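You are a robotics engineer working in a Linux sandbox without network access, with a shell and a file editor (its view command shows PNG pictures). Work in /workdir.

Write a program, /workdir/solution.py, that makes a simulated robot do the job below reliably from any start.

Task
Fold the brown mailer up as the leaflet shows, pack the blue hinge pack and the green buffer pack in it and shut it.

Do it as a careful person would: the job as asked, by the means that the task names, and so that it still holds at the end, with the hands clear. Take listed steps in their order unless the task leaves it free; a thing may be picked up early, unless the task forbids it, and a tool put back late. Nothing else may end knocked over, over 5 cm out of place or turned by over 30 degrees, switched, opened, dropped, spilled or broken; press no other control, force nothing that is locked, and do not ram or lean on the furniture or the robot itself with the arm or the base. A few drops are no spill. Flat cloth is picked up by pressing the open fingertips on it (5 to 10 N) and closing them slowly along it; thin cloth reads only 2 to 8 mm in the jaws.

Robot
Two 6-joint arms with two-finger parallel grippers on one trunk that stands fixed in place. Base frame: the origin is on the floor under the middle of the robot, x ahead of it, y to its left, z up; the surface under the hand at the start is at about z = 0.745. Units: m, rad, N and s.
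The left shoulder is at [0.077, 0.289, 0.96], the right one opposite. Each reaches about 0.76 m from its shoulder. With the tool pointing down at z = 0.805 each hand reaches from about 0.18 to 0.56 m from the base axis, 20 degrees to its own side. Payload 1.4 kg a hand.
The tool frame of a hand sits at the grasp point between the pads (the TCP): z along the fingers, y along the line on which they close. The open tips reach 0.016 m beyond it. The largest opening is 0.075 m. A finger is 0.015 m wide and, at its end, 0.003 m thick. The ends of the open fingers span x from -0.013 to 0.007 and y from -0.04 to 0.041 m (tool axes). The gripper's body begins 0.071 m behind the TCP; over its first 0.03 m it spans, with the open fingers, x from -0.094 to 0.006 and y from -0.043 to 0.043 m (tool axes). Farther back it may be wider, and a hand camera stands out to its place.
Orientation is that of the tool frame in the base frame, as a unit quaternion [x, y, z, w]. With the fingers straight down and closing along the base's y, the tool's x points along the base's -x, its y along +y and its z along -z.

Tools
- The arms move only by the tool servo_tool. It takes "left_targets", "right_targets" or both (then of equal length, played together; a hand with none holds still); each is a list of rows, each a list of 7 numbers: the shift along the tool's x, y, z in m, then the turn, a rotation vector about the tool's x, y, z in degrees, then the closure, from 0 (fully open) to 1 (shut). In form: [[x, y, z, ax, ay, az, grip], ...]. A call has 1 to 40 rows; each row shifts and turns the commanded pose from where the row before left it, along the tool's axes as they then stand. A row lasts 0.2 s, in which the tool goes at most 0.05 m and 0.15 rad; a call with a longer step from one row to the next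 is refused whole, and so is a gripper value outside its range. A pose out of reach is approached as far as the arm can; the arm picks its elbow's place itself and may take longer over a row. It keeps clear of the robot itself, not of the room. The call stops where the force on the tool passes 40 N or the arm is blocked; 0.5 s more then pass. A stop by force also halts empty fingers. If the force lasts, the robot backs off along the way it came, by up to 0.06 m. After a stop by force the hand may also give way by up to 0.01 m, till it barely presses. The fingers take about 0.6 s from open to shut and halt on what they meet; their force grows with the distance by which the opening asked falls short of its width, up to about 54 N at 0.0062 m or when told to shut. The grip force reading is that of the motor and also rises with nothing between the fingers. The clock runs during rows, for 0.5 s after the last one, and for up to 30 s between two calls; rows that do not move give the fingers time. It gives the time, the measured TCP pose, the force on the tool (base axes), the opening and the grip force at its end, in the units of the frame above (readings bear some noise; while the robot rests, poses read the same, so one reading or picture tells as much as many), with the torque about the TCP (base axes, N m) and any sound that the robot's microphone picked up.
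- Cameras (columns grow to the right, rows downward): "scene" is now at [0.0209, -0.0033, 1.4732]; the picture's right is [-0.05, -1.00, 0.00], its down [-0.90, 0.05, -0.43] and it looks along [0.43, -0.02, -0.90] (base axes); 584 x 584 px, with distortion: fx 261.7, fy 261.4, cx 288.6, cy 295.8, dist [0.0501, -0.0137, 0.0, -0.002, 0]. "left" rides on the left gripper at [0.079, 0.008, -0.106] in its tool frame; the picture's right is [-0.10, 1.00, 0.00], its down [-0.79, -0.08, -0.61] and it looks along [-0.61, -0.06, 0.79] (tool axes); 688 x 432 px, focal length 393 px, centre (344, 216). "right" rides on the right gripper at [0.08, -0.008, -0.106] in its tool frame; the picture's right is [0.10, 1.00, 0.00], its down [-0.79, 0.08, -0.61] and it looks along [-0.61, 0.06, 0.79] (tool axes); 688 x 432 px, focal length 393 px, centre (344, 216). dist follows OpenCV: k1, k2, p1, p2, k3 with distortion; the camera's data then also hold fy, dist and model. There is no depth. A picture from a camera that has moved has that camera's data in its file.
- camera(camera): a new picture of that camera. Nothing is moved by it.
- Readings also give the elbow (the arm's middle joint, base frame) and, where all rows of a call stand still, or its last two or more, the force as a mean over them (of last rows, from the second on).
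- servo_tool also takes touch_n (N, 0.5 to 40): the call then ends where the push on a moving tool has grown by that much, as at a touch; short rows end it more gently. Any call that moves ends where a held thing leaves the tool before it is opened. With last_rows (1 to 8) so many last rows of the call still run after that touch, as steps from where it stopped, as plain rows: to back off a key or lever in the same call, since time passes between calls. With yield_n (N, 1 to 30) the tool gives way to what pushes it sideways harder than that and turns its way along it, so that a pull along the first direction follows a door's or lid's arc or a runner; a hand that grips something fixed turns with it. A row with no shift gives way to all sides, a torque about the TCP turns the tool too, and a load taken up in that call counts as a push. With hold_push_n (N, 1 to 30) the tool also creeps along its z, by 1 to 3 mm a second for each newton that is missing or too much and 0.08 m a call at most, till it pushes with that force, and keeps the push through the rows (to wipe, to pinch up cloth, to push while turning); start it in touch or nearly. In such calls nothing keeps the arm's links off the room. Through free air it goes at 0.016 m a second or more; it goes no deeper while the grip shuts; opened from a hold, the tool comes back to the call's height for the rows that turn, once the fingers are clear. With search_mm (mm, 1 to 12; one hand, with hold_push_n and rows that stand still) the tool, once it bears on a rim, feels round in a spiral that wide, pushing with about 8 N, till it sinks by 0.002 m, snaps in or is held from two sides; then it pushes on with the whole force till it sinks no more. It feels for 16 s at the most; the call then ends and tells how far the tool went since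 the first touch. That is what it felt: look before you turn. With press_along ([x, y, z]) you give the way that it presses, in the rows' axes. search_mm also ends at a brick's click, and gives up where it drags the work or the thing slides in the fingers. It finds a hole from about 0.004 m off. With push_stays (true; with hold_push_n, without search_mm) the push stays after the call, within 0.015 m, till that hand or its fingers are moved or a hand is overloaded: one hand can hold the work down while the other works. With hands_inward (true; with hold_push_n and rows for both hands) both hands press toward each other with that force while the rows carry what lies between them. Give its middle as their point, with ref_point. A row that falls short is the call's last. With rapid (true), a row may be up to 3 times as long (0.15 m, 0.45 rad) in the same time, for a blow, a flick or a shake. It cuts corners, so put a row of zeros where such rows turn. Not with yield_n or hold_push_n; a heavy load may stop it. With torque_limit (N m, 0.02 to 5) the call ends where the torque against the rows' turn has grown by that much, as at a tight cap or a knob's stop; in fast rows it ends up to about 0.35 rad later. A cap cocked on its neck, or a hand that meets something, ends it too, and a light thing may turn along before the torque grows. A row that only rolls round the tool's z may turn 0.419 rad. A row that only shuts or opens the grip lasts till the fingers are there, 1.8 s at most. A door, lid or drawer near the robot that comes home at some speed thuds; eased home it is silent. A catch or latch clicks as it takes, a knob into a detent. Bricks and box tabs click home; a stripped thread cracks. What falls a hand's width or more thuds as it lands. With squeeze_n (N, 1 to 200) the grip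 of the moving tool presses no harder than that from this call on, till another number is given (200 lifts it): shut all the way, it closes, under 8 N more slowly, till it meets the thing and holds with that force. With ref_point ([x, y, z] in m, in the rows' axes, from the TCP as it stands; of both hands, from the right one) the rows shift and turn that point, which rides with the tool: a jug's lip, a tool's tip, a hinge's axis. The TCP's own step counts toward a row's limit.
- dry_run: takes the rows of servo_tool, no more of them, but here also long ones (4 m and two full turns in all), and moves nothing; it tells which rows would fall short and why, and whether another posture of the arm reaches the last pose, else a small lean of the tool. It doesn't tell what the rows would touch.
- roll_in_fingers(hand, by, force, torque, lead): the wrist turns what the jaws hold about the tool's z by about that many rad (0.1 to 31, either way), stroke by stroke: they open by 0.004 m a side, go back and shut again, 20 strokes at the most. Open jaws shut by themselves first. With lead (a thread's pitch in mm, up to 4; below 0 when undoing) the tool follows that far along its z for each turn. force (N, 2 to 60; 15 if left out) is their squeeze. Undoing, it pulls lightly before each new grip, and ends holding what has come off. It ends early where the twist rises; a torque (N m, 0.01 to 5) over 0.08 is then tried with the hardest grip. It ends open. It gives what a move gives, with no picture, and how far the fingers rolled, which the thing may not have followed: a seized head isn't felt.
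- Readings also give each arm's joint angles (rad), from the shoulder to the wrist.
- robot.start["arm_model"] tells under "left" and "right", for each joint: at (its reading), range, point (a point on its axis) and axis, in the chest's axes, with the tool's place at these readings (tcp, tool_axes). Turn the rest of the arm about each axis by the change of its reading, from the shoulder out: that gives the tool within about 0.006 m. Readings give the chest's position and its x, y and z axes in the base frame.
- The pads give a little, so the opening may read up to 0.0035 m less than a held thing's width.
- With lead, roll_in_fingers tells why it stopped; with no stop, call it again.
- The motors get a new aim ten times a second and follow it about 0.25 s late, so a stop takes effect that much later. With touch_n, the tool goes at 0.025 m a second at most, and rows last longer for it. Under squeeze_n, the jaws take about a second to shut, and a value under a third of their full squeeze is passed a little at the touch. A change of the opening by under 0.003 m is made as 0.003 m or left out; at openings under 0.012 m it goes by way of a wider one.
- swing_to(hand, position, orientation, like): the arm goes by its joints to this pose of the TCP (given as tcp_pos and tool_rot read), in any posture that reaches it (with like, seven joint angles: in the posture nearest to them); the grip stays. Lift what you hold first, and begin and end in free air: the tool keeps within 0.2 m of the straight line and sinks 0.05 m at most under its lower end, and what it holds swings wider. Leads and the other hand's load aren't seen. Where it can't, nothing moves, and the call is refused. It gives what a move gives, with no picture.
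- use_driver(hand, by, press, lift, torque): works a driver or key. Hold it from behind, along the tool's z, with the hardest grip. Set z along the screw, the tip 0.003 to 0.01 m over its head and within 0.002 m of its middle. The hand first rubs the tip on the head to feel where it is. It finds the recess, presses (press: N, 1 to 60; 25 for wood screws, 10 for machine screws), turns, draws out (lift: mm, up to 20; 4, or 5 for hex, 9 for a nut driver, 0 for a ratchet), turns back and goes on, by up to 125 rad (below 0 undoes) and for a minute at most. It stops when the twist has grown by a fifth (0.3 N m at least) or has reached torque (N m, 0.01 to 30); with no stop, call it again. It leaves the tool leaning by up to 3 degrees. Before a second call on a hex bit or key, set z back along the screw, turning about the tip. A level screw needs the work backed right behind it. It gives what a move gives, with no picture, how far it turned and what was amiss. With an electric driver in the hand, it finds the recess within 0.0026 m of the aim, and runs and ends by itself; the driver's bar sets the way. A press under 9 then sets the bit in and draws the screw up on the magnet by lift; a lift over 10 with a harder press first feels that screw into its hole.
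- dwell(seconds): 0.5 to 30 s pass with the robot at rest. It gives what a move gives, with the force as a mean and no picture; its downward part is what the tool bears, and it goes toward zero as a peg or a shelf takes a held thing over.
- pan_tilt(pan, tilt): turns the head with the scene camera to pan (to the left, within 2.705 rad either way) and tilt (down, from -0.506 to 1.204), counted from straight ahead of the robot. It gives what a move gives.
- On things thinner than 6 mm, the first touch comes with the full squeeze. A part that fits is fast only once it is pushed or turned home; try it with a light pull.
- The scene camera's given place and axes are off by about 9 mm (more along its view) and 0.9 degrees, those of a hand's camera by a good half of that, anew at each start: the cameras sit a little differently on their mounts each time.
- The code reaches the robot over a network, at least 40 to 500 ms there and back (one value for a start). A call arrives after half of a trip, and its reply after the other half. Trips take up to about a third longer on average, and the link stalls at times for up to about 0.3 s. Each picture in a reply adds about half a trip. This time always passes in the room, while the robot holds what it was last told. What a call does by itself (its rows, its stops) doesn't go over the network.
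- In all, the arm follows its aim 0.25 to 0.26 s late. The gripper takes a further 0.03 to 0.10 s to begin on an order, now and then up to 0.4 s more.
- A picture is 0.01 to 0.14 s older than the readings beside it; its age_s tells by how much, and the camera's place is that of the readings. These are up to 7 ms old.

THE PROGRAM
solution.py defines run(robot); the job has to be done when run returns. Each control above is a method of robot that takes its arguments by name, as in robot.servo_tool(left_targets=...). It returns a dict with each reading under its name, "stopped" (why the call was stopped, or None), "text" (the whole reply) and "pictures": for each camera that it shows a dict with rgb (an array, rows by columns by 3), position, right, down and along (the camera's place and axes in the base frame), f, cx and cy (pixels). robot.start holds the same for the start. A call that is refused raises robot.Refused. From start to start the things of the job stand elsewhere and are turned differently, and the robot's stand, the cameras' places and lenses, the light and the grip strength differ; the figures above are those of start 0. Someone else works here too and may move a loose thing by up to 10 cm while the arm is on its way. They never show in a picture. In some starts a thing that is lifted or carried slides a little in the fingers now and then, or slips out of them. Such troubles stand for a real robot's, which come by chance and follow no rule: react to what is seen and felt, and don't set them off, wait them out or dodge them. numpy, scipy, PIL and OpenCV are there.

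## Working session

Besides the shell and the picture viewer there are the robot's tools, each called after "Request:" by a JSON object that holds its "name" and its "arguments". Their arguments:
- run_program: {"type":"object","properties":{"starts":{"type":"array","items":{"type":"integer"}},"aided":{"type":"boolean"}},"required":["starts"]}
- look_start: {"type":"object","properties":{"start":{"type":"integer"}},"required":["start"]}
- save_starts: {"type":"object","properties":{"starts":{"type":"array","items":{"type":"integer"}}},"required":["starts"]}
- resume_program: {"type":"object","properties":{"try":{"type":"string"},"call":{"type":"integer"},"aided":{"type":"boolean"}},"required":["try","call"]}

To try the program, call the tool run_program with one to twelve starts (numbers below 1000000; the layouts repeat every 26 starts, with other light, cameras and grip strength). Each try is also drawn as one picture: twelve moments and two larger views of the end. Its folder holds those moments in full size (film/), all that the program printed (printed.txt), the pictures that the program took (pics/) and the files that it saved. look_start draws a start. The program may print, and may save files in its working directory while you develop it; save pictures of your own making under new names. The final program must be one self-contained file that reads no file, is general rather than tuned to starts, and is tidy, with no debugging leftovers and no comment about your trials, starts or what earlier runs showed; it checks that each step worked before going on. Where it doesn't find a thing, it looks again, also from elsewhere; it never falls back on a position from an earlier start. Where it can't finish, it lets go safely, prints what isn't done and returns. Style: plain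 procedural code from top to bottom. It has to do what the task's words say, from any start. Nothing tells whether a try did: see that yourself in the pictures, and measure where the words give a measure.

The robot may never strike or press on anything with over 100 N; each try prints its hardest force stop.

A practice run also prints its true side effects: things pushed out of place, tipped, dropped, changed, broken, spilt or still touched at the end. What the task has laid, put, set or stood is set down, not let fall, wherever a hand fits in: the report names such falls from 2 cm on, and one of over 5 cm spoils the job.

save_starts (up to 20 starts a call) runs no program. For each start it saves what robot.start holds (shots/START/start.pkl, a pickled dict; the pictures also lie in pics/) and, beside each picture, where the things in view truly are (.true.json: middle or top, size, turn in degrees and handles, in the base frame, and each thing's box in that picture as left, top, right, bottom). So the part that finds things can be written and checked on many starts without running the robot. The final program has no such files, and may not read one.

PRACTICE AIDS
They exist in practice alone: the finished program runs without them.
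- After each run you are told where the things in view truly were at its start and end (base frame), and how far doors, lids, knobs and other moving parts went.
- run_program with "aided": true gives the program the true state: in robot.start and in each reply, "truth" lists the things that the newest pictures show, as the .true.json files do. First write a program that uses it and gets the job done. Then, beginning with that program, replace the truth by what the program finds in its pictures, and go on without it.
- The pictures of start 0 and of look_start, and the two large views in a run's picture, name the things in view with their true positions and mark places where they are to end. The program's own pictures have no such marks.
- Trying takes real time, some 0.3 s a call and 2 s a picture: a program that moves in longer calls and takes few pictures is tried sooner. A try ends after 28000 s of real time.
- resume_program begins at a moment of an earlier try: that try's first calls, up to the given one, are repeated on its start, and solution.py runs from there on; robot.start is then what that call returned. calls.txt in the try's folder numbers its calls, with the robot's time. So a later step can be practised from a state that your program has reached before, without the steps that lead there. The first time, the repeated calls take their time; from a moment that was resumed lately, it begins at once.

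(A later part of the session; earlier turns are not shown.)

```bash
cd /workdir && cat src/a_base.py src/c_packs_see.py
```

```text
"""Folds the brown mailer, packs the hinge pack and the buffer pack in it and shuts it.

Lengths are in mm, forces in N and angles in degrees; only joint angles are in rad. A hand's
position is the middle between its fingertips, in the mailer's frame: x from the middle of its floor
towards the lid, y to the left, z up from the table. All poses are written for the left hand and are
mirrored for the right one.
"""
import re
from contextlib import suppress
from types import SimpleNamespace

import cv2
import numpy as np
from scipy.optimize import least_squares
from scipy.spatial.transform import Rotation

HANDS = ('left', 'right')
SIDE = {'left': 1, 'right': -1}
OTHER = {'left': 'right', 'right': 'left'}
TABLE = 745.0       # height of the table
TIP = 16.0          # how far the fingertips reach beyond the TCP
OPEN = 75.0         # widest opening of the jaws
TRUNK = 180.0       # no part of a hand may come nearer to the robot than this x
DOWN = np.diag([-1.0, 1.0, -1.0])

# The six joints that move, and how they follow their commands.
JOINTS = [0, 1, 3, 4, 5, 6]
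MID_POSTURE = np.array([0.7, 0.9, 1.5, 0.8, 1.5, 0.3])
LAG = np.radians([0.36, 0.75, 0.48, 0.35, 0.37, 0.33])
SAG = np.radians([0, 0.1, 0.03, 0, 0, 0])
PLAY = np.radians([0.15, 0, 0, 0, 0, 0])
STIFFNESS = np.array([80, 80, 80, 10, 10, 10]) * 1000.0     # N mm / rad

# Width, length and height of each pack, and the colour channel that stands out in it.
PACKS = {'blue hinge pack': ((55, 95, 21), 2), 'green buffer pack': ((50, 75, 19), 1)}

# What is known at present: the robot, its last reply, the arms, the mailer and the scene camera.
S = SimpleNamespace()


# ---------------------------------------------------------------------------------------- geometry

def vec(*values):
    return np.array(values, float)


def sin(angle):
    return np.sin(np.radians(angle))


def cos(angle):
    return np.cos(np.radians(angle))


def rotation(vector):
    """The matrix of a rotation vector."""
    return cv2.Rodrigues(np.radians(np.asarray(vector, float)))[0]


def rotation_vector(matrix):
    return np.degrees(Rotation.from_matrix(matrix).as_rotvec())


def rot_x(angle):
    return rotation([angle, 0, 0])


def rot_y(angle):
    return rotation([0, angle, 0])


def rot_z(angle):
    return rotation([0, 0, angle])


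def pointing(azimuth, lean, turn=0):
    """Tool axes: fingers down, turned about the vertical, then leant to point towards an azimuth."""
    return rot_z(azimuth) @ rot_y(-lean) @ rot_z(turn - azimuth) @ DOWN


def require(condition, trouble):
    if not condition:
        raise RuntimeError(trouble)


# --------------------------------------------------------------------------------------- the blank

def blank_panels():
    """For each panel of the flat blank: its parent, a point and the axis of its crease, its outline."""
    def both_sides(half):
        return half + [(x, -y) for x, y in half[::-1]]

    tuck = [(263, 93), (303, 93), (315, 89), (322, 81), (324, 72)]
    ear = [(70, 105), (70, 161), (74, 165), (117, 165), (130, 142), (132, 105)]
    wing = [(136, 97), (146, 122), (160, 136), (175, 146), (187, 152), (200, 155), (238, 155),
            (256, 99), (256, 97)]
    panels = {
        'floor': (None, (0, 0), (0, 0), both_sides([(-66.5, 108), (66.5, 108)])),
        'front': ('floor', (-66.5, 0), (0, 1), both_sides([(-134, 105), (-66.5, 105)])),
        'back': ('floor', (66.5, 0), (0, -1), both_sides([(66.5, 105), (135, 105)])),
        'lid': ('back', (135, 0), (0, -1), both_sides([(135, 97), (263, 97)])),
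        'tuck': ('lid', (263, 0), (0, -1), both_sides(tuck)),
    }
    for side, sign in SIDE.items():
        for name, parent, outline in (
                ('front ear', 'front', [(-x, y) for x, y in ear]),
                ('back ear', 'back', ear),
                ('outer', 'floor', [(-68, 108), (-68, 176), (68, 176), (68, 108)]),
                ('top', f'{side} outer', [(-64, 176), (-64, 183), (64, 183), (64, 176)]),
                ('inner', f'{side} top', [(-64, 183), (-61.5, 248), (61.5, 248), (64, 183)]),
                ('wing', 'lid', wing)):
            panels[f'{side} {name}'] = (parent, (0, sign * outline[0][1]), (sign, 0),
                                        [(x, sign * y) for x, y in outline])
    return panels


def sample_outlines(panels):
    """The panels' sides as half planes, and points along them with their panel and outward normal."""
    sides, samples = [], []
    for index, (_, _, _, outline) in enumerate(panels.values()):
        corners = np.array(outline, float)
        runs = np.roll(corners, -1, axis=0) - corners
        lengths = np.linalg.norm(runs, axis=1)
        normals = runs[:, ::-1] * [1, -1] / lengths[:, None]
        normals *= np.sign(np.sum(normals * (corners - corners.mean(0)), axis=1))[:, None]
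        sides.append((normals, np.sum(normals * corners, axis=1)))
        for corner, run, count, normal in zip(corners, runs, (lengths / 5).astype(int), normals):
            samples += [(index, *(corner + run * (k + 0.5) / count), 0, *normal, 0) for k in range(count)]
    samples = np.array(samples)
    return sides, samples[:, 0].astype(int), samples[:, 1:4], samples[:, 4:7]


PANELS = blank_panels()
PANEL_SIDES, EDGE_PANEL, EDGE_POINT, EDGE_NORMAL = sample_outlines(PANELS)


def flat_blank(x, y, z, yaw):
    """A mailer's state: its place on the table and the angle of each crease."""
    return dict(dict.fromkeys(PANELS, 0.0), x=x, y=y, z=z, yaw=yaw)


def frame_of(box):
    return rot_z(box['yaw']), vec(box['x'], box['y'], box['z'])


def panel_frames(box):
    """The rotations and shifts that take the flat panels to their places in the base frame."""
    axes, origin = frame_of(box)
    frames = {None: (axes, origin + [0, 0, 1.5])}
    for name, (parent, point, axis, _) in PANELS.items():
        axes, origin = frames[parent]
        fold, point = rotation(vec(*axis, 0) * box[name]), vec(*point, 0)
        frames[name] = (axes @ fold, axes @ (point - fold @ point) + origin)
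    return np.array([frames[n][0] for n in PANELS]), np.array([frames[n][1] for n in PANELS])


def note_shift(hand, x, y=0, yaw=0):
    """Takes note that a hand has moved the mailer by this much."""
    shift = rot_z(S.box['yaw']) @ vec(x, SIDE[hand] * y, 0)
    S.box['x'] += shift[0]
    S.box['y'] += shift[1]
    S.box['yaw'] += SIDE[hand] * yaw


# ---------------------------------------------------------------------------------------- the arms

def set_up(robot):
    S.robot, S.reply, S.heard = robot, robot.start, ''
    S.box = flat_blank(380, 20, TABLE, 0)
    S.scene, S.tones = None, {}
    S.arm = {}
    for hand in HANDS:
        model = {key: np.array(value) for key, value in robot.start['arm_model'][hand].items()
                 if key in ('axis', 'point', 'at', 'range', 'tcp', 'tool_axes')}
        axes = model['axis'][JOINTS]
        S.arm[hand] = SimpleNamespace(
            axes=axes / np.linalg.norm(axes, axis=1)[:, None], points=model['point'][JOINTS] * 1000,
            home=model['at'][JOINTS], limits=model['range'][JOINTS] + [0.03, -0.03],
            tcp=model['tcp'] * 1000, tool=Rotation.from_matrix(model['tool_axes'].T).as_matrix(),
            chest=np.array(robot.start['chest position']) * 1000, errors=np.zeros(18), mount=None,
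            gap=min(OPEN, opening(hand)))
        take_measured_pose(hand)


def forward(hand, joints):
    """Position, axes and Jacobian of a hand in the base frame."""
    arm = S.arm[hand]
    axes, origin, points, directions = np.eye(3), arm.chest, [], []
    for axis, point, change in zip(arm.axes, arm.points, joints - arm.home):
        points.append(axes @ point + origin)
        directions.append(axes @ axis)
        turn = rotation(axis * np.degrees(change))
        axes, origin = axes @ turn, axes @ (point - turn @ point) + origin
    tool = axes @ arm.tool
    position = axes @ arm.tcp + origin + TIP * tool[:, 2]
    return position, tool, np.hstack([np.cross(directions, position - np.array(points)), directions]).T


def joint_errors(errors, joints):
    """What the joints truly have beyond their readings: an offset and a slope for each."""
    return np.radians(errors[:6] + errors[6:12] * (joints - MID_POSTURE))


def pose_at(hand, joints):
    """A hand's true pose at these readings, in its (mirrored) mailer's frame."""
    position, tool, _ = forward(hand, joints + joint_errors(S.arm[hand].errors, joints))
    axes, origin = frame_of(S.box)
    mirror = np.diag([1, SIDE[hand], 1])
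    return mirror @ axes.T @ (position - origin), mirror @ axes.T @ tool @ mirror


def joints_for(hand, position, tool, joints):
    """The readings, near the given ones, at which a hand comes nearest to a pose."""
    arm = S.arm[hand]
    axes, origin = frame_of(S.box)
    mirror = np.diag([1, SIDE[hand], 1])
    position, tool = origin + axes @ mirror @ position, axes @ mirror @ tool @ mirror
    low, high = arm.limits.T
    joints = np.clip(joints, low, high)
    for _ in range(40):
        at, at_axes, jacobian = forward(hand, joints + joint_errors(arm.errors, joints))
        miss = np.r_[position - at, 40 * np.radians(rotation_vector(tool @ at_axes.T))]
        jacobian[3:] *= 40
        for _ in range(3):
            step = np.linalg.solve(jacobian.T @ jacobian + 20 * np.eye(6), jacobian.T @ miss)
            jacobian[:, ((joints <= low) & (step < 0)) | ((joints >= high) & (step > 0))] = 0
        size = np.abs(step).max()
        joints = np.clip(joints + step * 0.2 / max(size, 0.2), low, high)
        if size < 1e-4:
            break
    return joints


def read_joints(hand):
    return np.array(S.reply[f'{hand}_joint angles'])[JOINTS]


def settled_joints(hand):
    """The readings less the play that the last movement has taken up."""
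    return read_joints(hand) - PLAY * S.arm[hand].way


def opening(hand):
    return S.reply[f'{hand}_opening'] * 1000


def where(hand):
    return pose_at(hand, settled_joints(hand))[0]


def anchor(hand):
    """Tells the robot the commanded pose outright; rows are relative, so their errors would add up."""
    position, tool = S.arm[hand].command
    with suppress(S.robot.Refused):
        S.reply = S.robot.swing_to(hand=hand, position=((position - TIP * tool[:, 2]) / 1000).tolist(),
                                   orientation=Rotation.from_matrix(tool).as_quat().tolist(),
                                   like=list(S.reply[f'{hand}_joint angles']))


def take_measured_pose(hand):
    """Makes the measured pose the commanded one, as the robot does after a stop."""
    arm = S.arm[hand]
    arm.joints = arm.pressed = read_joints(hand)
    arm.way, arm.push = np.zeros(6), np.zeros(3)
    arm.command = forward(hand, arm.joints)[:2]
    anchor(hand)


def at(position=None, tool=None, gap=None, push=(0, 0, 0)):
    """A waypoint: pose, opening and the force to press with. What is None stays as it was."""
    position = None if position is None else np.array(position, float)
    return SimpleNamespace(position=position, tool=tool, gap=gap, push=np.array(push, float))


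def moved(point, x=0, y=0, z=0):
    return at(point.position + [x, y, z], point.tool, point.gap, point.push)


def pressing(point, force):
    """The same waypoint, bearing down with a force."""
    return at(point.position, point.tool, point.gap, (0, 0, -force))


def aim(hand):
    """The waypoint that a hand was last sent to."""
    arm = S.arm[hand]
    return at(*pose_at(hand, arm.joints), arm.gap, arm.push)


def rows_to(hand, joints, gap, push, stretch):
    """Rows that bring a hand to rest at these joints, allowing for its friction and softness."""
    arm = S.arm[hand]
    force = frame_of(S.box)[0] @ (push * [1, SIDE[hand], 1])
    pressed = joints + forward(hand, joints)[2][:3].T @ force / STIFFNESS
    arm.way = np.clip(arm.way + (pressed - arm.pressed) / np.radians(0.15), -1, 1)
    (start, start_axes), (end, end_axes, _) = arm.command, forward(hand, pressed + LAG * arm.way - SAG)
    shift = (end - TIP * end_axes[:, 2]) - (start - TIP * start_axes[:, 2])
    turn = rotation_vector(start_axes.T @ end_axes)
    count = 1 + int(max(np.linalg.norm(shift) / 49, np.linalg.norm(turn) / 8.4) / stretch)
    arm.joints, arm.pressed, arm.gap, arm.push, arm.command = joints, pressed, gap, push, (end, end_axes)
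    return [np.r_[(start_axes @ rotation(turn * k / count)).T @ shift / count / 1000, turn / count,
                  np.clip(1 - gap / OPEN, 0, 1)].tolist() for k in range(count)]


def plan(hand, way, step, turn, stretch=1):
    """The rows for straight moves through waypoints, and the waypoint that each row leads to."""
    arm, rows, legs = S.arm[hand], [], []
    for leg, end in enumerate(way):
        start = aim(hand)
        shift, twist = end.position - start.position, rotation_vector(start.tool.T @ end.tool)
        count = 1 + int(0.999 * max(np.linalg.norm(shift) / step, np.linalg.norm(twist) / turn,
                                    np.linalg.norm(end.push - start.push) / 4))
        for share in np.arange(1, count + 1) / count:
            joints = joints_for(hand, start.position + shift * share, start.tool @ rotation(twist * share),
                                arm.joints)
            # A nearly straight arm swings far for a small step, and would swerve if it were hurried.
            swing = np.degrees(np.abs(joints - arm.joints)[:3].max())
            for left in range(1 + int(swing / max(2, step / 4)), 0, -1):
                rows += rows_to(hand, arm.joints + (joints - arm.joints) / left,
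                                start.gap + (end.gap - start.gap) * share,
                                start.push + (end.push - start.push) * share, stretch)
        legs += [leg] * (len(rows) - len(legs))
    return rows, legs


def play(hand, rows, **options):
    """Sends rows to the robot; returns the index of the row that was stopped, or None."""
    for first in range(0, len(rows), 40):
        S.reply = S.robot.servo_tool(**{f'{hand}_targets': rows[first:first + 40]}, **options)
        S.heard += ' '.join(re.findall(r'heard: (.*)', S.reply['text']))
        if S.reply['stopped']:
            row = re.search(r'row (\d+)', S.reply['stopped'])
            return min(first + (int(row[1]) if row else 1), len(rows)) - 1
    if 'out of reach' in S.reply['text']:
        take_measured_pose(hand)
    return None


def go(hand, *way, step=22, turn=5, **options):
    """Leads a hand through waypoints, by at most `step` mm and `turn` degrees a row.

    A stop relaxes both arms, so the other hand then takes up its hold again before this one goes on,
    pressing a little less.
    """
    last, filled = aim(hand), []
    for point in way:
        given = {key: value for key, value in vars(point).items() if value is not None}
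        last = at(**{**vars(last), **given})
        filled.append(last)
    for _ in range(3):
        rows, legs = plan(hand, filled, step, turn, 3 if options.get('rapid') else 1)
        stopped = play(hand, rows, **options)
        if stopped is None:
            return
        filled = [at(each.position, each.tool, each.gap, 0.8 * each.push) for each in filled[legs[stopped]:]]
        other = OTHER[hand]
        hold = aim(other)
        for each in HANDS:
            take_measured_pose(each)
        if play(other, plan(other, [hold], 4, 2)[0]) is not None:
            for each in HANDS:
                take_measured_pose(each)
    raise RuntimeError(f'the {hand} hand is blocked')


def wait(seconds):
    S.reply = S.robot.dwell(seconds=seconds)


def park(hand):
    """Takes a hand out to its own side, clear of the mailer and of the scene camera's view of it."""
    axes, origin = frame_of(S.box)
    mirror = np.diag([1, SIDE[hand], 1])
    place = mirror @ axes.T @ (vec(290, SIDE[hand] * 400, 930) - origin)
    if np.linalg.norm(place - aim(hand).position) > 3:
        go(hand, at(place, mirror @ axes.T @ DOWN @ mirror, OPEN))
        anchor(hand)


def pinch(hand):
    """Shuts the jaws; tells whether there is card between them."""
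    go(hand, at(gap=0))
    return opening(hand) > 1



# ------------------------------------------------------------------------------- finding the packs

def pack_colour(view, name):
    """The pixels that have a pack's colour, judged against the grey of the table beside the mailer."""
    x, y = np.meshgrid(np.arange(260, 560, 10), np.r_[-520:-130:10, 140:530:10])
    table = pick(view.colour, project(view, np.stack([x, y, np.full_like(x, TABLE)], axis=-1)))
    table = table[table.mean(2) > 0.45]
    colour = view.colour / (np.median(table, axis=0) if len(table) else 1)
    channel = PACKS[name][1]
    own, others = colour[..., channel], np.delete(colour, channel, axis=2)
    return (own - others.mean(2) > 0.11 + 0.05 * own) & (own - others.max(2) > 0.07)


def on_level(view, pixels, height):
    """Where the rays of pixels meet a level this high above the table."""
    rays = rays_of(view, pixels)
    return view.position + rays * (S.box['z'] + height - view.position[2]) / np.minimum(rays[:, 2:], -1e-3)


def coloured_points(view, name, height):
    """Where a pack's colour is seen on a level this high above the table, in the mailer's frame."""
    pixels = np.argwhere(pack_colour(view, name))[:, ::-1]
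    axes, origin = frame_of(S.box)
    return (on_level(view, pixels, height) - origin) @ axes if len(pixels) else np.zeros((0, 3))


def spot_of(view, name):
    """The middle of a pack's colour in the mailer's frame, however the pack lies, or None."""
    points = coloured_points(view, name, 20)[:, :2]
    points = points[(np.abs(points) < (200, 520)).all(1)]
    if len(points):
        points = points[np.linalg.norm(points - np.median(points, axis=0), axis=1) < 80]
    return np.percentile(points, (5, 95), axis=0).mean(0) if len(points) > 80 else None


def find_pack(view, name):
    """The x, y and bearing of a pack that lies flat on the table and in full view, or None."""
    width, length, height = PACKS[name][0]
    corners = np.array([(x * length / 2, y * width / 2, z * height)
                        for x in (-1, 1) for y in (-1, 1) for z in (0, 1)])
    directions = np.array([cos(np.arange(0, 360, 15)), sin(np.arange(0, 360, 15))])
    coloured = pack_colour(view, name)
    count, labels = cv2.connectedComponents(np.uint8(grown(coloured, 4)))
    fits = []
    for label in range(1, count):
        pixels = np.argwhere(coloured & (labels == label))[:, ::-1]
        if len(pixels) < 60:
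            continue
        middle, extents = on_level(view, pixels, height).mean(0), (pixels @ directions).max(0)
        if not (200 < middle[0] < 650 and abs(middle[1]) < 650):
            continue
        scale = np.linalg.norm(middle - view.position) / view.lens[0, 0]

        def misfit(place):
            outline = project(view, corners @ rot_z(place[2]).T + [place[0], place[1], S.box['z']])
            return ((outline @ directions).max(0) - extents) * scale - place[3]

        for bearing in (0, 45, 90, 135):
            guess = [*middle[:2], bearing, 0]
            fit = least_squares(misfit, guess, loss='soft_l1', diff_step=1e-3, max_nfev=30)
            fits.append(((fit.fun.std() + abs(fit.x[3]) / 3) / (2.6 + 0.6 * scale), *fit.x[:3]))
    return min(fits)[1:] if fits and min(fits)[0] < 1 else None
```

```bash
cd /workdir && cat src/b_see.py
```

```text
# ------------------------------------------------------------------------------------- the cameras

def look(camera):
    """A new picture with its camera's lens and true place. The table's brightness is about 1."""
    picture = S.robot.camera(camera=camera)['pictures'][camera]
    colour = cv2.GaussianBlur(picture['rgb'].astype('float32'), (0, 0), 0.7)
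    colour /= np.percentile(colour.mean(2), 80)
    axes = np.column_stack([picture['right'], picture['down'], picture['along']])
    view = SimpleNamespace(
        camera=camera, colour=colour, light=colour.mean(2), warm=colour[..., 0] - colour[..., 2],
        position=np.array(picture['position']) * 1000, axes=Rotation.from_matrix(axes).as_matrix(),
        lens=np.array([[picture['f'], 0, picture['cx']], [0, picture.get('fy', picture['f']), picture['cy']],
                       [0, 0, 1]], float), distortion=np.array(picture.get('dist', np.zeros(5)), float),
        clutter=np.zeros(colour.shape[:2], bool))
    if camera in HANDS:
        arm = S.arm[camera]
        if arm.mount is None:
            tool = Rotation.from_quat(S.reply[f'{camera}_tool_rot']).as_matrix()
            offset = view.position - np.array(S.reply[f'{camera}_tcp_pos']) * 1000
            arm.mount = (tool.T @ offset - [0, 0, TIP], tool.T @ view.axes)
        view.joints = settled_joints(camera)
        view.position, view.axes = hand_camera(camera, view.joints, arm.errors)
    elif S.scene:
        view.position, view.axes, view.clutter = S.scene.position, S.scene.axes, S.scene.clutter
    return view


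def camera_mount(hand, errors):
    position, axes = S.arm[hand].mount
    return position + errors[12:15], rotation(errors[15:18]) @ axes


def hand_camera(hand, joints, errors):
    position, tool, _ = forward(hand, joints + joint_errors(errors, joints))
    offset, axes = camera_mount(hand, errors)
    return position + tool @ offset, tool @ axes


def placed(view, position, axes):
    """The same view with its camera in another place."""
    return SimpleNamespace(**dict(vars(view), position=position, axes=axes))


def project(view, points):
    """Pixels of points; those that the lens cannot see are put far outside the picture."""
    seen = (points - view.position) @ view.axes
    depth = np.where(seen[..., 2] > 20, seen[..., 2], np.nan)
    x, y = seen[..., 0] / depth, seen[..., 1] / depth
    k1, k2, p1, p2, k3 = view.distortion
    r2 = x * x + y * y
    radial = np.where(r2 < 3, 1 + k1 * r2 + k2 * r2 ** 2 + k3 * r2 ** 3, np.nan)
    bent = np.stack([x * radial + 2 * p1 * x * y + p2 * (r2 + 2 * x * x),
                     y * radial + 2 * p2 * x * y + p1 * (r2 + 2 * y * y)], axis=-1)
    return np.nan_to_num(bent * np.diag(view.lens)[:2] + view.lens[:2, 2], nan=-999)


def rays_of(view, pixels):
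    flat = cv2.undistortPoints(np.array(pixels, float).reshape(-1, 1, 2), view.lens, view.distortion)
    return np.c_[flat[:, 0], np.ones(len(flat))] @ view.axes.T


def pick(image, pixels):
    return cv2.remap(image, pixels.astype('float32'), None, cv2.INTER_LINEAR)


def grown(mask, pixels):
    """A mask made wider, or narrower, by so many pixels."""
    change = cv2.dilate if pixels > 0 else cv2.erode
    return change(mask.astype('uint8'), np.ones((2 * abs(pixels) + 1,) * 2, 'uint8')) > 0


def shows_card(view, box, pixels):
    """For each pixel, whether a panel of the mailer lies on its ray."""
    rays, hit = rays_of(view, pixels), np.zeros(len(pixels), bool)
    for axes, origin, (normals, limits) in zip(*panel_frames(box), PANEL_SIDES):
        start, runs = (view.position - origin) @ axes, rays @ axes
        depth = (np.copysign(1.5, start[2]) - start[2]) / (runs[:, 2] + 1e-12)
        hit |= (depth > 0) & ((start[:2] + depth[:, None] * runs[:, :2]) @ normals.T < limits + 0.01).all(1)
    return hit


def edge_points(view, box):
    """Points on the edges of the panels' faces that look at the camera, and the edges' directions."""
    axes, origins = (part[EDGE_PANEL] for part in panel_frames(box))
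    points, faces = np.einsum('nij,nj->ni', axes, EDGE_POINT) + origins, axes[:, :, 2]
    points += 1.5 * faces * np.sign(np.sum((view.position - points) * faces, axis=1))[:, None]
    return points, np.cross(np.einsum('nij,nj->ni', axes, EDGE_NORMAL), faces)


def rim(view, box, margin):
    """The edge points on the mailer's outline in a picture: indices, pixels and outward normals."""
    points, directions = edge_points(view, box)
    pixels = project(view, points)
    runs = project(view, points + directions) - pixels
    lengths = np.linalg.norm(runs, axis=1)
    normals = runs[:, ::-1] * [1, -1] / (lengths[:, None] + 1e-9)
    normals[shows_card(view, box, pixels + 0.8 * normals)] *= -1
    free = (lengths > 0.1) & (pixels > 6).all(1) & (pixels < np.array(view.light.shape[::-1]) - 7).all(1)
    for distance in (-2, -0.8, 0.8, margin):
        free &= shows_card(view, box, pixels + distance * normals) == (distance < 0)
    return np.flatnonzero(free), pixels[free], normals[free]


def robust_step(slopes, shifts, scale, spread, towards=0):
    """The change of some parameters that best explains shifts of edges, heedless of outliers."""
    step = np.zeros(len(spread))
    for _ in range(10):
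        weighted = slopes / (1 + ((shifts - slopes @ step) / max(0.5, scale)) ** 2)[:, None]
        information = slopes.T @ weighted
        step = np.linalg.solve(information + np.diag(1 / spread ** 2),
                               weighted.T @ shifts + towards / spread ** 2)
    return step, information, np.sum(np.abs(shifts - slopes @ step) < 1)


# ---------------------------------------------------------------- measuring the arms by the blank

# Where a hand stands to picture the blank (x from the robot, y from the blank), and how it points.
LOOKS = [((320, 110, 170), (0, 0, 0)), ((350, 50, 100), (0, 0, -30)),
         ((340, 130, 130), (-90, 30, 0)), ((370, 170, 160), (0, 0, -90)),
         ((430, 130, 120), (-90, 15, -100)), ((320, 100, 100), (-90, 15, -70)),
         ((360, 20, 150), (-60, 25, -20)), ((420, 170, 90), (-90, 45, -30)),
         ((380, 200, 120), (0, 25, -60)), ((340, 70, 140), (0, 10, 20))]
BLANK = flat_blank(0, 0, 0, 0)


def match_blank(view, box, reach, turn):
    """How well, and where near a place, the flat blank fits the picture laid out on the table."""
    grid = np.arange(-350 - reach, 351 + reach, 4.0)
    x, y = np.meshgrid(grid + box['x'], grid + box['y'], indexing='ij')
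    pixels = project(view, np.stack([x, y, np.full_like(x, box['z'] + 3)], axis=-1))
    light = pick(view.light, pixels)
    lit, warmth = light > 0.45, pick(view.warm, pixels) / np.maximum(light, 0.45)
    require(lit.any(), f'the {view.camera} camera does not see the table')
    low, high = np.percentile(warmth[lit], (15, 90))
    card = ((np.clip((warmth - low) / (high - low + 1e-6), 0, 1) - 0.5) * lit).astype('float32')
    matches = []
    for yaw in box['yaw'] + np.arange(-turn, turn + 0.1, 1.5):
        shape = np.zeros((176, 176), 'uint8')
        for *_, outline in PANELS.values():
            corners = np.array(outline) @ rot_z(yaw)[:2, :2].T + 350
            cv2.fillPoly(shape, [np.int32(corners[:, ::-1] * 4)], 1, shift=4)
        template = np.float32(2.0 * shape - grown(shape, 8))
        scores = cv2.matchTemplate(card, template, cv2.TM_CCORR) / shape.sum()
        row, column = np.unravel_index(scores.argmax(), scores.shape)
        matches.append((scores.max(), box['x'] + 4 * row - reach, box['y'] + 4 * column - reach, yaw))
    score, x, y, yaw = max(matches)
    return score, flat_blank(x, y, box['z'], yaw)


def seen_from(box, position, axes):
    box_axes, origin = frame_of(box)
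    return box_axes.T @ (position - origin), box_axes.T @ axes


def blank_edges(view, reach):
    """The blank's outline in a picture, with the shift from each point to the edge that is seen."""
    indices, pixels, normals = rim(view, BLANK, np.clip(reach, 3, 8))
    if len(indices) == 0:
        return indices, pixels, normals, np.zeros(0)
    steps = np.arange(-reach - 7, reach + 7.1, 0.5)
    across = pixels[:, None] + normals[:, None] * steps[:, None]
    warm, lit = pick(view.warm, across), pick(view.light, across) > 0.45
    drop = (warm[:, 12:-16] - warm[:, 16:-12]) * (lit[:, 22:-6] | lit[:, 28:]) * lit[:, :-28]
    best = drop.argmax(1)
    middle = np.clip(best, 1, drop.shape[1] - 2)
    before, peak, after = (drop[np.arange(len(best)), middle + k] for k in (-1, 0, 1))
    between = np.clip((after - before) / np.maximum(2 * peak - before - after, 1e-6), -1, 1)
    shifts = steps[14 + best] + between / 4
    found = drop.max(1) > 0.05
    return indices[found], pixels[found], normals[found], shifts[found]


def sight_blank(view):
    """The view with its camera placed in the blank's frame by the blank's edges, or None."""
    view = placed(view, *seen_from(S.box, view.position, view.axes))
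    view = placed(view, *seen_from(match_blank(view, BLANK, 60, 7.5)[1], view.position, view.axes))
    for reach in (24, 16, 10, 6, 4, 3):
        indices, pixels, normals, shifts = blank_edges(view, reach)
        if len(indices) < 40:
            return None
        points = edge_points(view, BLANK)[0][indices]
        nudged = [placed(view, view.position + d[:3], rotation(d[3:]) @ view.axes) for d in np.eye(6) / 100]
        slopes = np.column_stack([np.sum((project(each, points) - pixels) * normals, axis=1) * 100
                                  for each in nudged])
        step, information, fitting = robust_step(slopes, shifts, reach / 6, vec(10, 10, 10, 3, 3, 3))
        view = placed(view, view.position + step[:3], rotation(step[3:]) @ view.axes)
    view.covariance = 4 * np.linalg.inv(information + 1e-4 * np.eye(6))
    return view if fitting > max(40, 0.6 * len(indices)) else None


def fingertip_pixels(view, errors):
    """Where the open fingertips belong in a hand camera's picture."""
    half = OPEN / 2 + 1.2
    return project(placed(view, *camera_mount(view.camera, errors)), np.array([[4, -half, 0], [4, half, 0]]))


def find_fingertips(views):
    """The tops of the two dark shapes that stay put in a hand camera's pictures."""
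    light, tips = np.percentile([view.light for view in views], 85, axis=0), []
    for left, top in np.int32(fingertip_pixels(views[0], np.zeros(18)) - [65, 70]):
        window = cv2.resize(np.float32(light[top:top + 150, left:left + 130]), None, fx=4, fy=4)
        dark = window < (np.percentile(window, 3) + np.median(window[:80])) / 2
        labels = cv2.connectedComponents(dark.astype('uint8'))[1]
        require(labels[-1].any(), 'a fingertip is not in sight')
        rows, columns = np.nonzero(labels == np.bincount(labels[-1][labels[-1] > 0]).argmax())
        column = columns[rows < rows.min() + 10].mean()
        tips.append((left + (column + 0.5) / 4 - 0.5, top + rows.min() / 4 - 0.5))
    return np.array(tips)


def adjust(sightings, fingertips, rough):
    """Finds the errors of both arms and the blank's place that explain the hand cameras' pictures."""
    spread = np.r_[np.tile([1.5] * 3 + [3] * 3 + [0.7] * 6 + [4] * 3 + [0.7] * 3, 2), 10, 10, 0.7, 1.5]
    prior = np.r_[np.zeros(36), rough['x'], rough['y'], TABLE, rough['yaw']]
    weights = []
    for view in sightings:
        jacobian = forward(view.camera, view.joints)[2] * np.radians(0.07) * np.repeat([1, 57.3], 3)[:, None]
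        covariance = view.covariance + jacobian @ jacobian.T + np.diag(np.repeat([0.3, 0.04], 3) ** 2)
        weights.append(np.linalg.cholesky(np.linalg.inv(covariance)).T)

    def misfit(values):
        errors, parts = dict(left=values[:18], right=values[18:36]), [(values - prior) / spread]
        for view, weight in zip(sightings, weights):
            camera = hand_camera(view.camera, view.joints, errors[view.camera])
            position, axes = seen_from(flat_blank(*values[36:]), *camera)
            miss = weight @ np.r_[view.position - position, rotation_vector(view.axes @ axes.T)]
            parts.append(miss / (1 + miss @ miss / 30) ** 0.25 if len(sightings) > 6 else miss)
        for view, tips in fingertips:
            parts.append((fingertip_pixels(view, errors[view.camera]) - tips).ravel() / 0.7)
        return np.concatenate(parts)

    place = [S.box[key] for key in ('x', 'y', 'z', 'yaw')]
    values = np.r_[S.arm['left'].errors, S.arm['right'].errors, place]
    result = least_squares(misfit, values, x_scale=spread, max_nfev=8)
    S.arm['left'].errors, S.arm['right'].errors = result.x[:18], result.x[18:36]
    S.box = flat_blank(*result.x[36:])
    return result.fun[40:].std()


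def find_blank():
    """The flat blank's rough place, looked for with the head turned several ways if need be."""
    pan, tilt = S.robot.start['head pan, tilt']
    for turn, nod in ((0, 0), (0.3, -0.15), (-0.3, -0.15)):
        S.reply = S.robot.pan_tilt(pan=pan + turn, tilt=tilt + nod)
        score, box = match_blank(look('scene'), flat_blank(380, 20, TABLE, 0), 200, 21)
        if score > 0.3:
            return box
    raise RuntimeError('the flat mailer is not to be seen')


def calibrate():
    """The arms lie some degrees off their readings; the blank serves as a gauge to measure that."""
    S.scene = None
    for hand in HANDS:
        park(hand)
    S.box = rough = find_blank()
    sightings, fingertips = [], []
    for hand in HANDS:
        views = []
        for (x, y, z), attitude in LOOKS:
            go(hand, at((x - rough['x'], y, z), pointing(*attitude), OPEN))
            views.append(look(hand))
            sightings += filter(None, [sight_blank(views[-1])])
            if len(views) in (1, 3):
                adjust(sightings, fingertips, rough)
        park(hand)
        require(sum(view.camera == hand for view in sightings) >= 6, f'the {hand} camera sees too little')
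        fingertips.append((views[0], find_fingertips(views)))
    misfit = adjust(sightings, fingertips, rough)
    view = look('scene')
    now = match_blank(view, rough, 120, 9)[1]
    require(np.hypot(now['x'] - rough['x'], now['y'] - rough['y']) < 7, 'the mailer has been moved')
    require(misfit < 2, 'the pictures of the blank do not agree')
    view = sight_blank(view)
    require(view, 'the edges of the blank are not to be seen')
    for camera in (*HANDS, 'scene'):
        learn_tones(next(sighting for sighting in sightings + [view] if sighting.camera == camera))
    axes, origin = frame_of(S.box)
    S.scene = SimpleNamespace(position=origin + axes @ view.position, axes=axes @ view.axes,
                              clutter=grown((brownness(view) > 0.35) & ~grown(silhouette(view, BLANK), 3), 1))
    S.lead = 'left' if S.box['y'] < 0 else 'right'


# ---------------------------------------------------------------- following the mailer as it folds

def silhouette(view, box):
    mask = np.zeros(view.light.shape, 'uint8')
    for axes, origin, (*_, outline) in zip(*panel_frames(box), PANELS.values()):
        corners = project(view, np.array(outline) @ axes[:, :2].T + origin)
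        cv2.fillPoly(mask, [np.int32(np.round(corners * 16))], 1, shift=4)
    return mask > 0


def learn_tones(sighting):
    """Notes how warm the colours of the table and of the card are to a camera."""
    card, lit = silhouette(sighting, BLANK), sighting.light > 0.45
    warmth = sighting.warm / np.maximum(sighting.light, 0.1)
    table = grown(card, 12) & ~grown(card, 3)
    S.tones[sighting.camera] = [np.median(warmth[part & lit]) for part in (table, grown(card, -2))]


def brownness(view):
    """About 0 on the table and 1 on card."""
    table, card = S.tones[view.camera]
    return (view.warm - table * view.light) / np.maximum(view.light, 0.2) / (card - table)


def evidence(view):
    """Above 0 where a pixel speaks for card, below 0 where it speaks against it."""
    return np.float32(np.clip(brownness(view) * 1.25, 0, 1) - 0.5) * ~view.clutter


def match_mailer(view, box, reach, turn):
    """The mailer's state, shifted and turned to where its silhouette fits the picture best."""
    field, middle = np.pad(evidence(view), reach), vec(box['x'], box['y'], box['z'] + 50)
    scale = (project(view, middle + np.eye(3)[:2]) - project(view, middle)).T
    matches = []
    for yaw in box['yaw'] + np.arange(-turn, turn + 0.1, 3):
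        mask = np.uint8(silhouette(view, dict(box, yaw=yaw)))
        left, top, width, height = cv2.boundingRect(mask)
        scores = cv2.matchTemplate(field[top:top + height + 2 * reach, left:left + width + 2 * reach],
                                   np.float32(mask[top:top + height, left:left + width]), cv2.TM_CCORR)
        row, column = np.unravel_index(scores.argmax(), scores.shape)
        matches.append((scores.max(), *np.linalg.solve(scale, vec(column - reach, row - reach)), yaw))
    _, x, y, yaw = max(matches)
    return dict(box, x=box['x'] + x, y=box['y'] + y, yaw=yaw)


def fit_mailer(view, box, slack):
    """Fits the mailer's place and the creases that have slack; also gives the share of edges that fit."""
    prior, slack = box, dict(slack, x=30, y=30, yaw=10)
    brown, warm = np.float32(brownness(view)), np.float32(view.warm - S.tones[view.camera][0] * view.light)
    for reach in (6, 5, 4, 3, 2, 2, 2):
        indices, pixels, normals = rim(view, box, 2.5)
        steps = np.arange(-reach - 3, reach + 3.1, 0.25)
        across = pixels[:, None] + normals[:, None] * steps[:, None]
        warmth, card = pick(warm, across), pick(brown, across)
        drop = (warmth[:, 8:-16] - warmth[:, 16:-8]) * (card[:, 24:] < 0.4) * (card[:, :-24] > 0.5)
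        found = (drop.max(1) > 0.03) & (pick(np.float32(view.clutter), across).max(1) < 0.5)
        nudged = [edge_points(view, dict(box, **{name: box[name] + 0.1}))[0][indices] for name in slack]
        slopes = np.column_stack([np.sum((project(view, p) - pixels) * normals, axis=1) * 10 for p in nudged])
        towards = vec(*(prior[name] - box[name] for name in slack))
        step, _, fitting = robust_step(slopes[found], steps[12 + drop.argmax(1)][found], reach / 3,
                                       vec(*slack.values()), towards)
        box = dict(box, **{name: box[name] + change for name, change in zip(slack, step)})
    return box, fitting / len(indices)


def likeliest(view, boxes):
    field = evidence(view)
    return max(boxes, key=lambda box: field[silhouette(view, box)].sum())


def survey(*guesses):
    """Parks both hands and finds the mailer anew. Each guess is a way that some creases may now stand.

    Those creases are measured, too, unless the best guess has them exactly flat or exactly square.
    """
    for hand in HANDS:
        park(hand)
    for reach, turn in ((20, 9), (60, 30)):
        view = look('scene')
        boxes = [match_mailer(view, dict(S.box, **guess), reach, turn) for guess in guesses or [{}]]
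        box = likeliest(view, boxes)
        slack = {name: 6 if 5 < box[name] < 85 and name != 'front' else 2
                 for name in PANELS if box[name] not in (0, 90)}
        box, share = fit_mailer(view, box, slack)
        if share > 0.45:
            S.box.update({name: box[name] for name in {'x', 'y', 'yaw', 'back'}.union(*guesses)})
            return view
    raise RuntimeError('the mailer does not look as it should')


def seen_from_side(hand, name, angles):
    """Which of these angles a crease has, for one that the scene camera cannot tell from above."""
    go(hand, at((0, 240, 160), pointing(-90, 15, -90), OPEN))
    S.box = likeliest(look(hand), [dict(S.box, **{name: angle}) for angle in angles])
    park(hand)
    return S.box[name]
```

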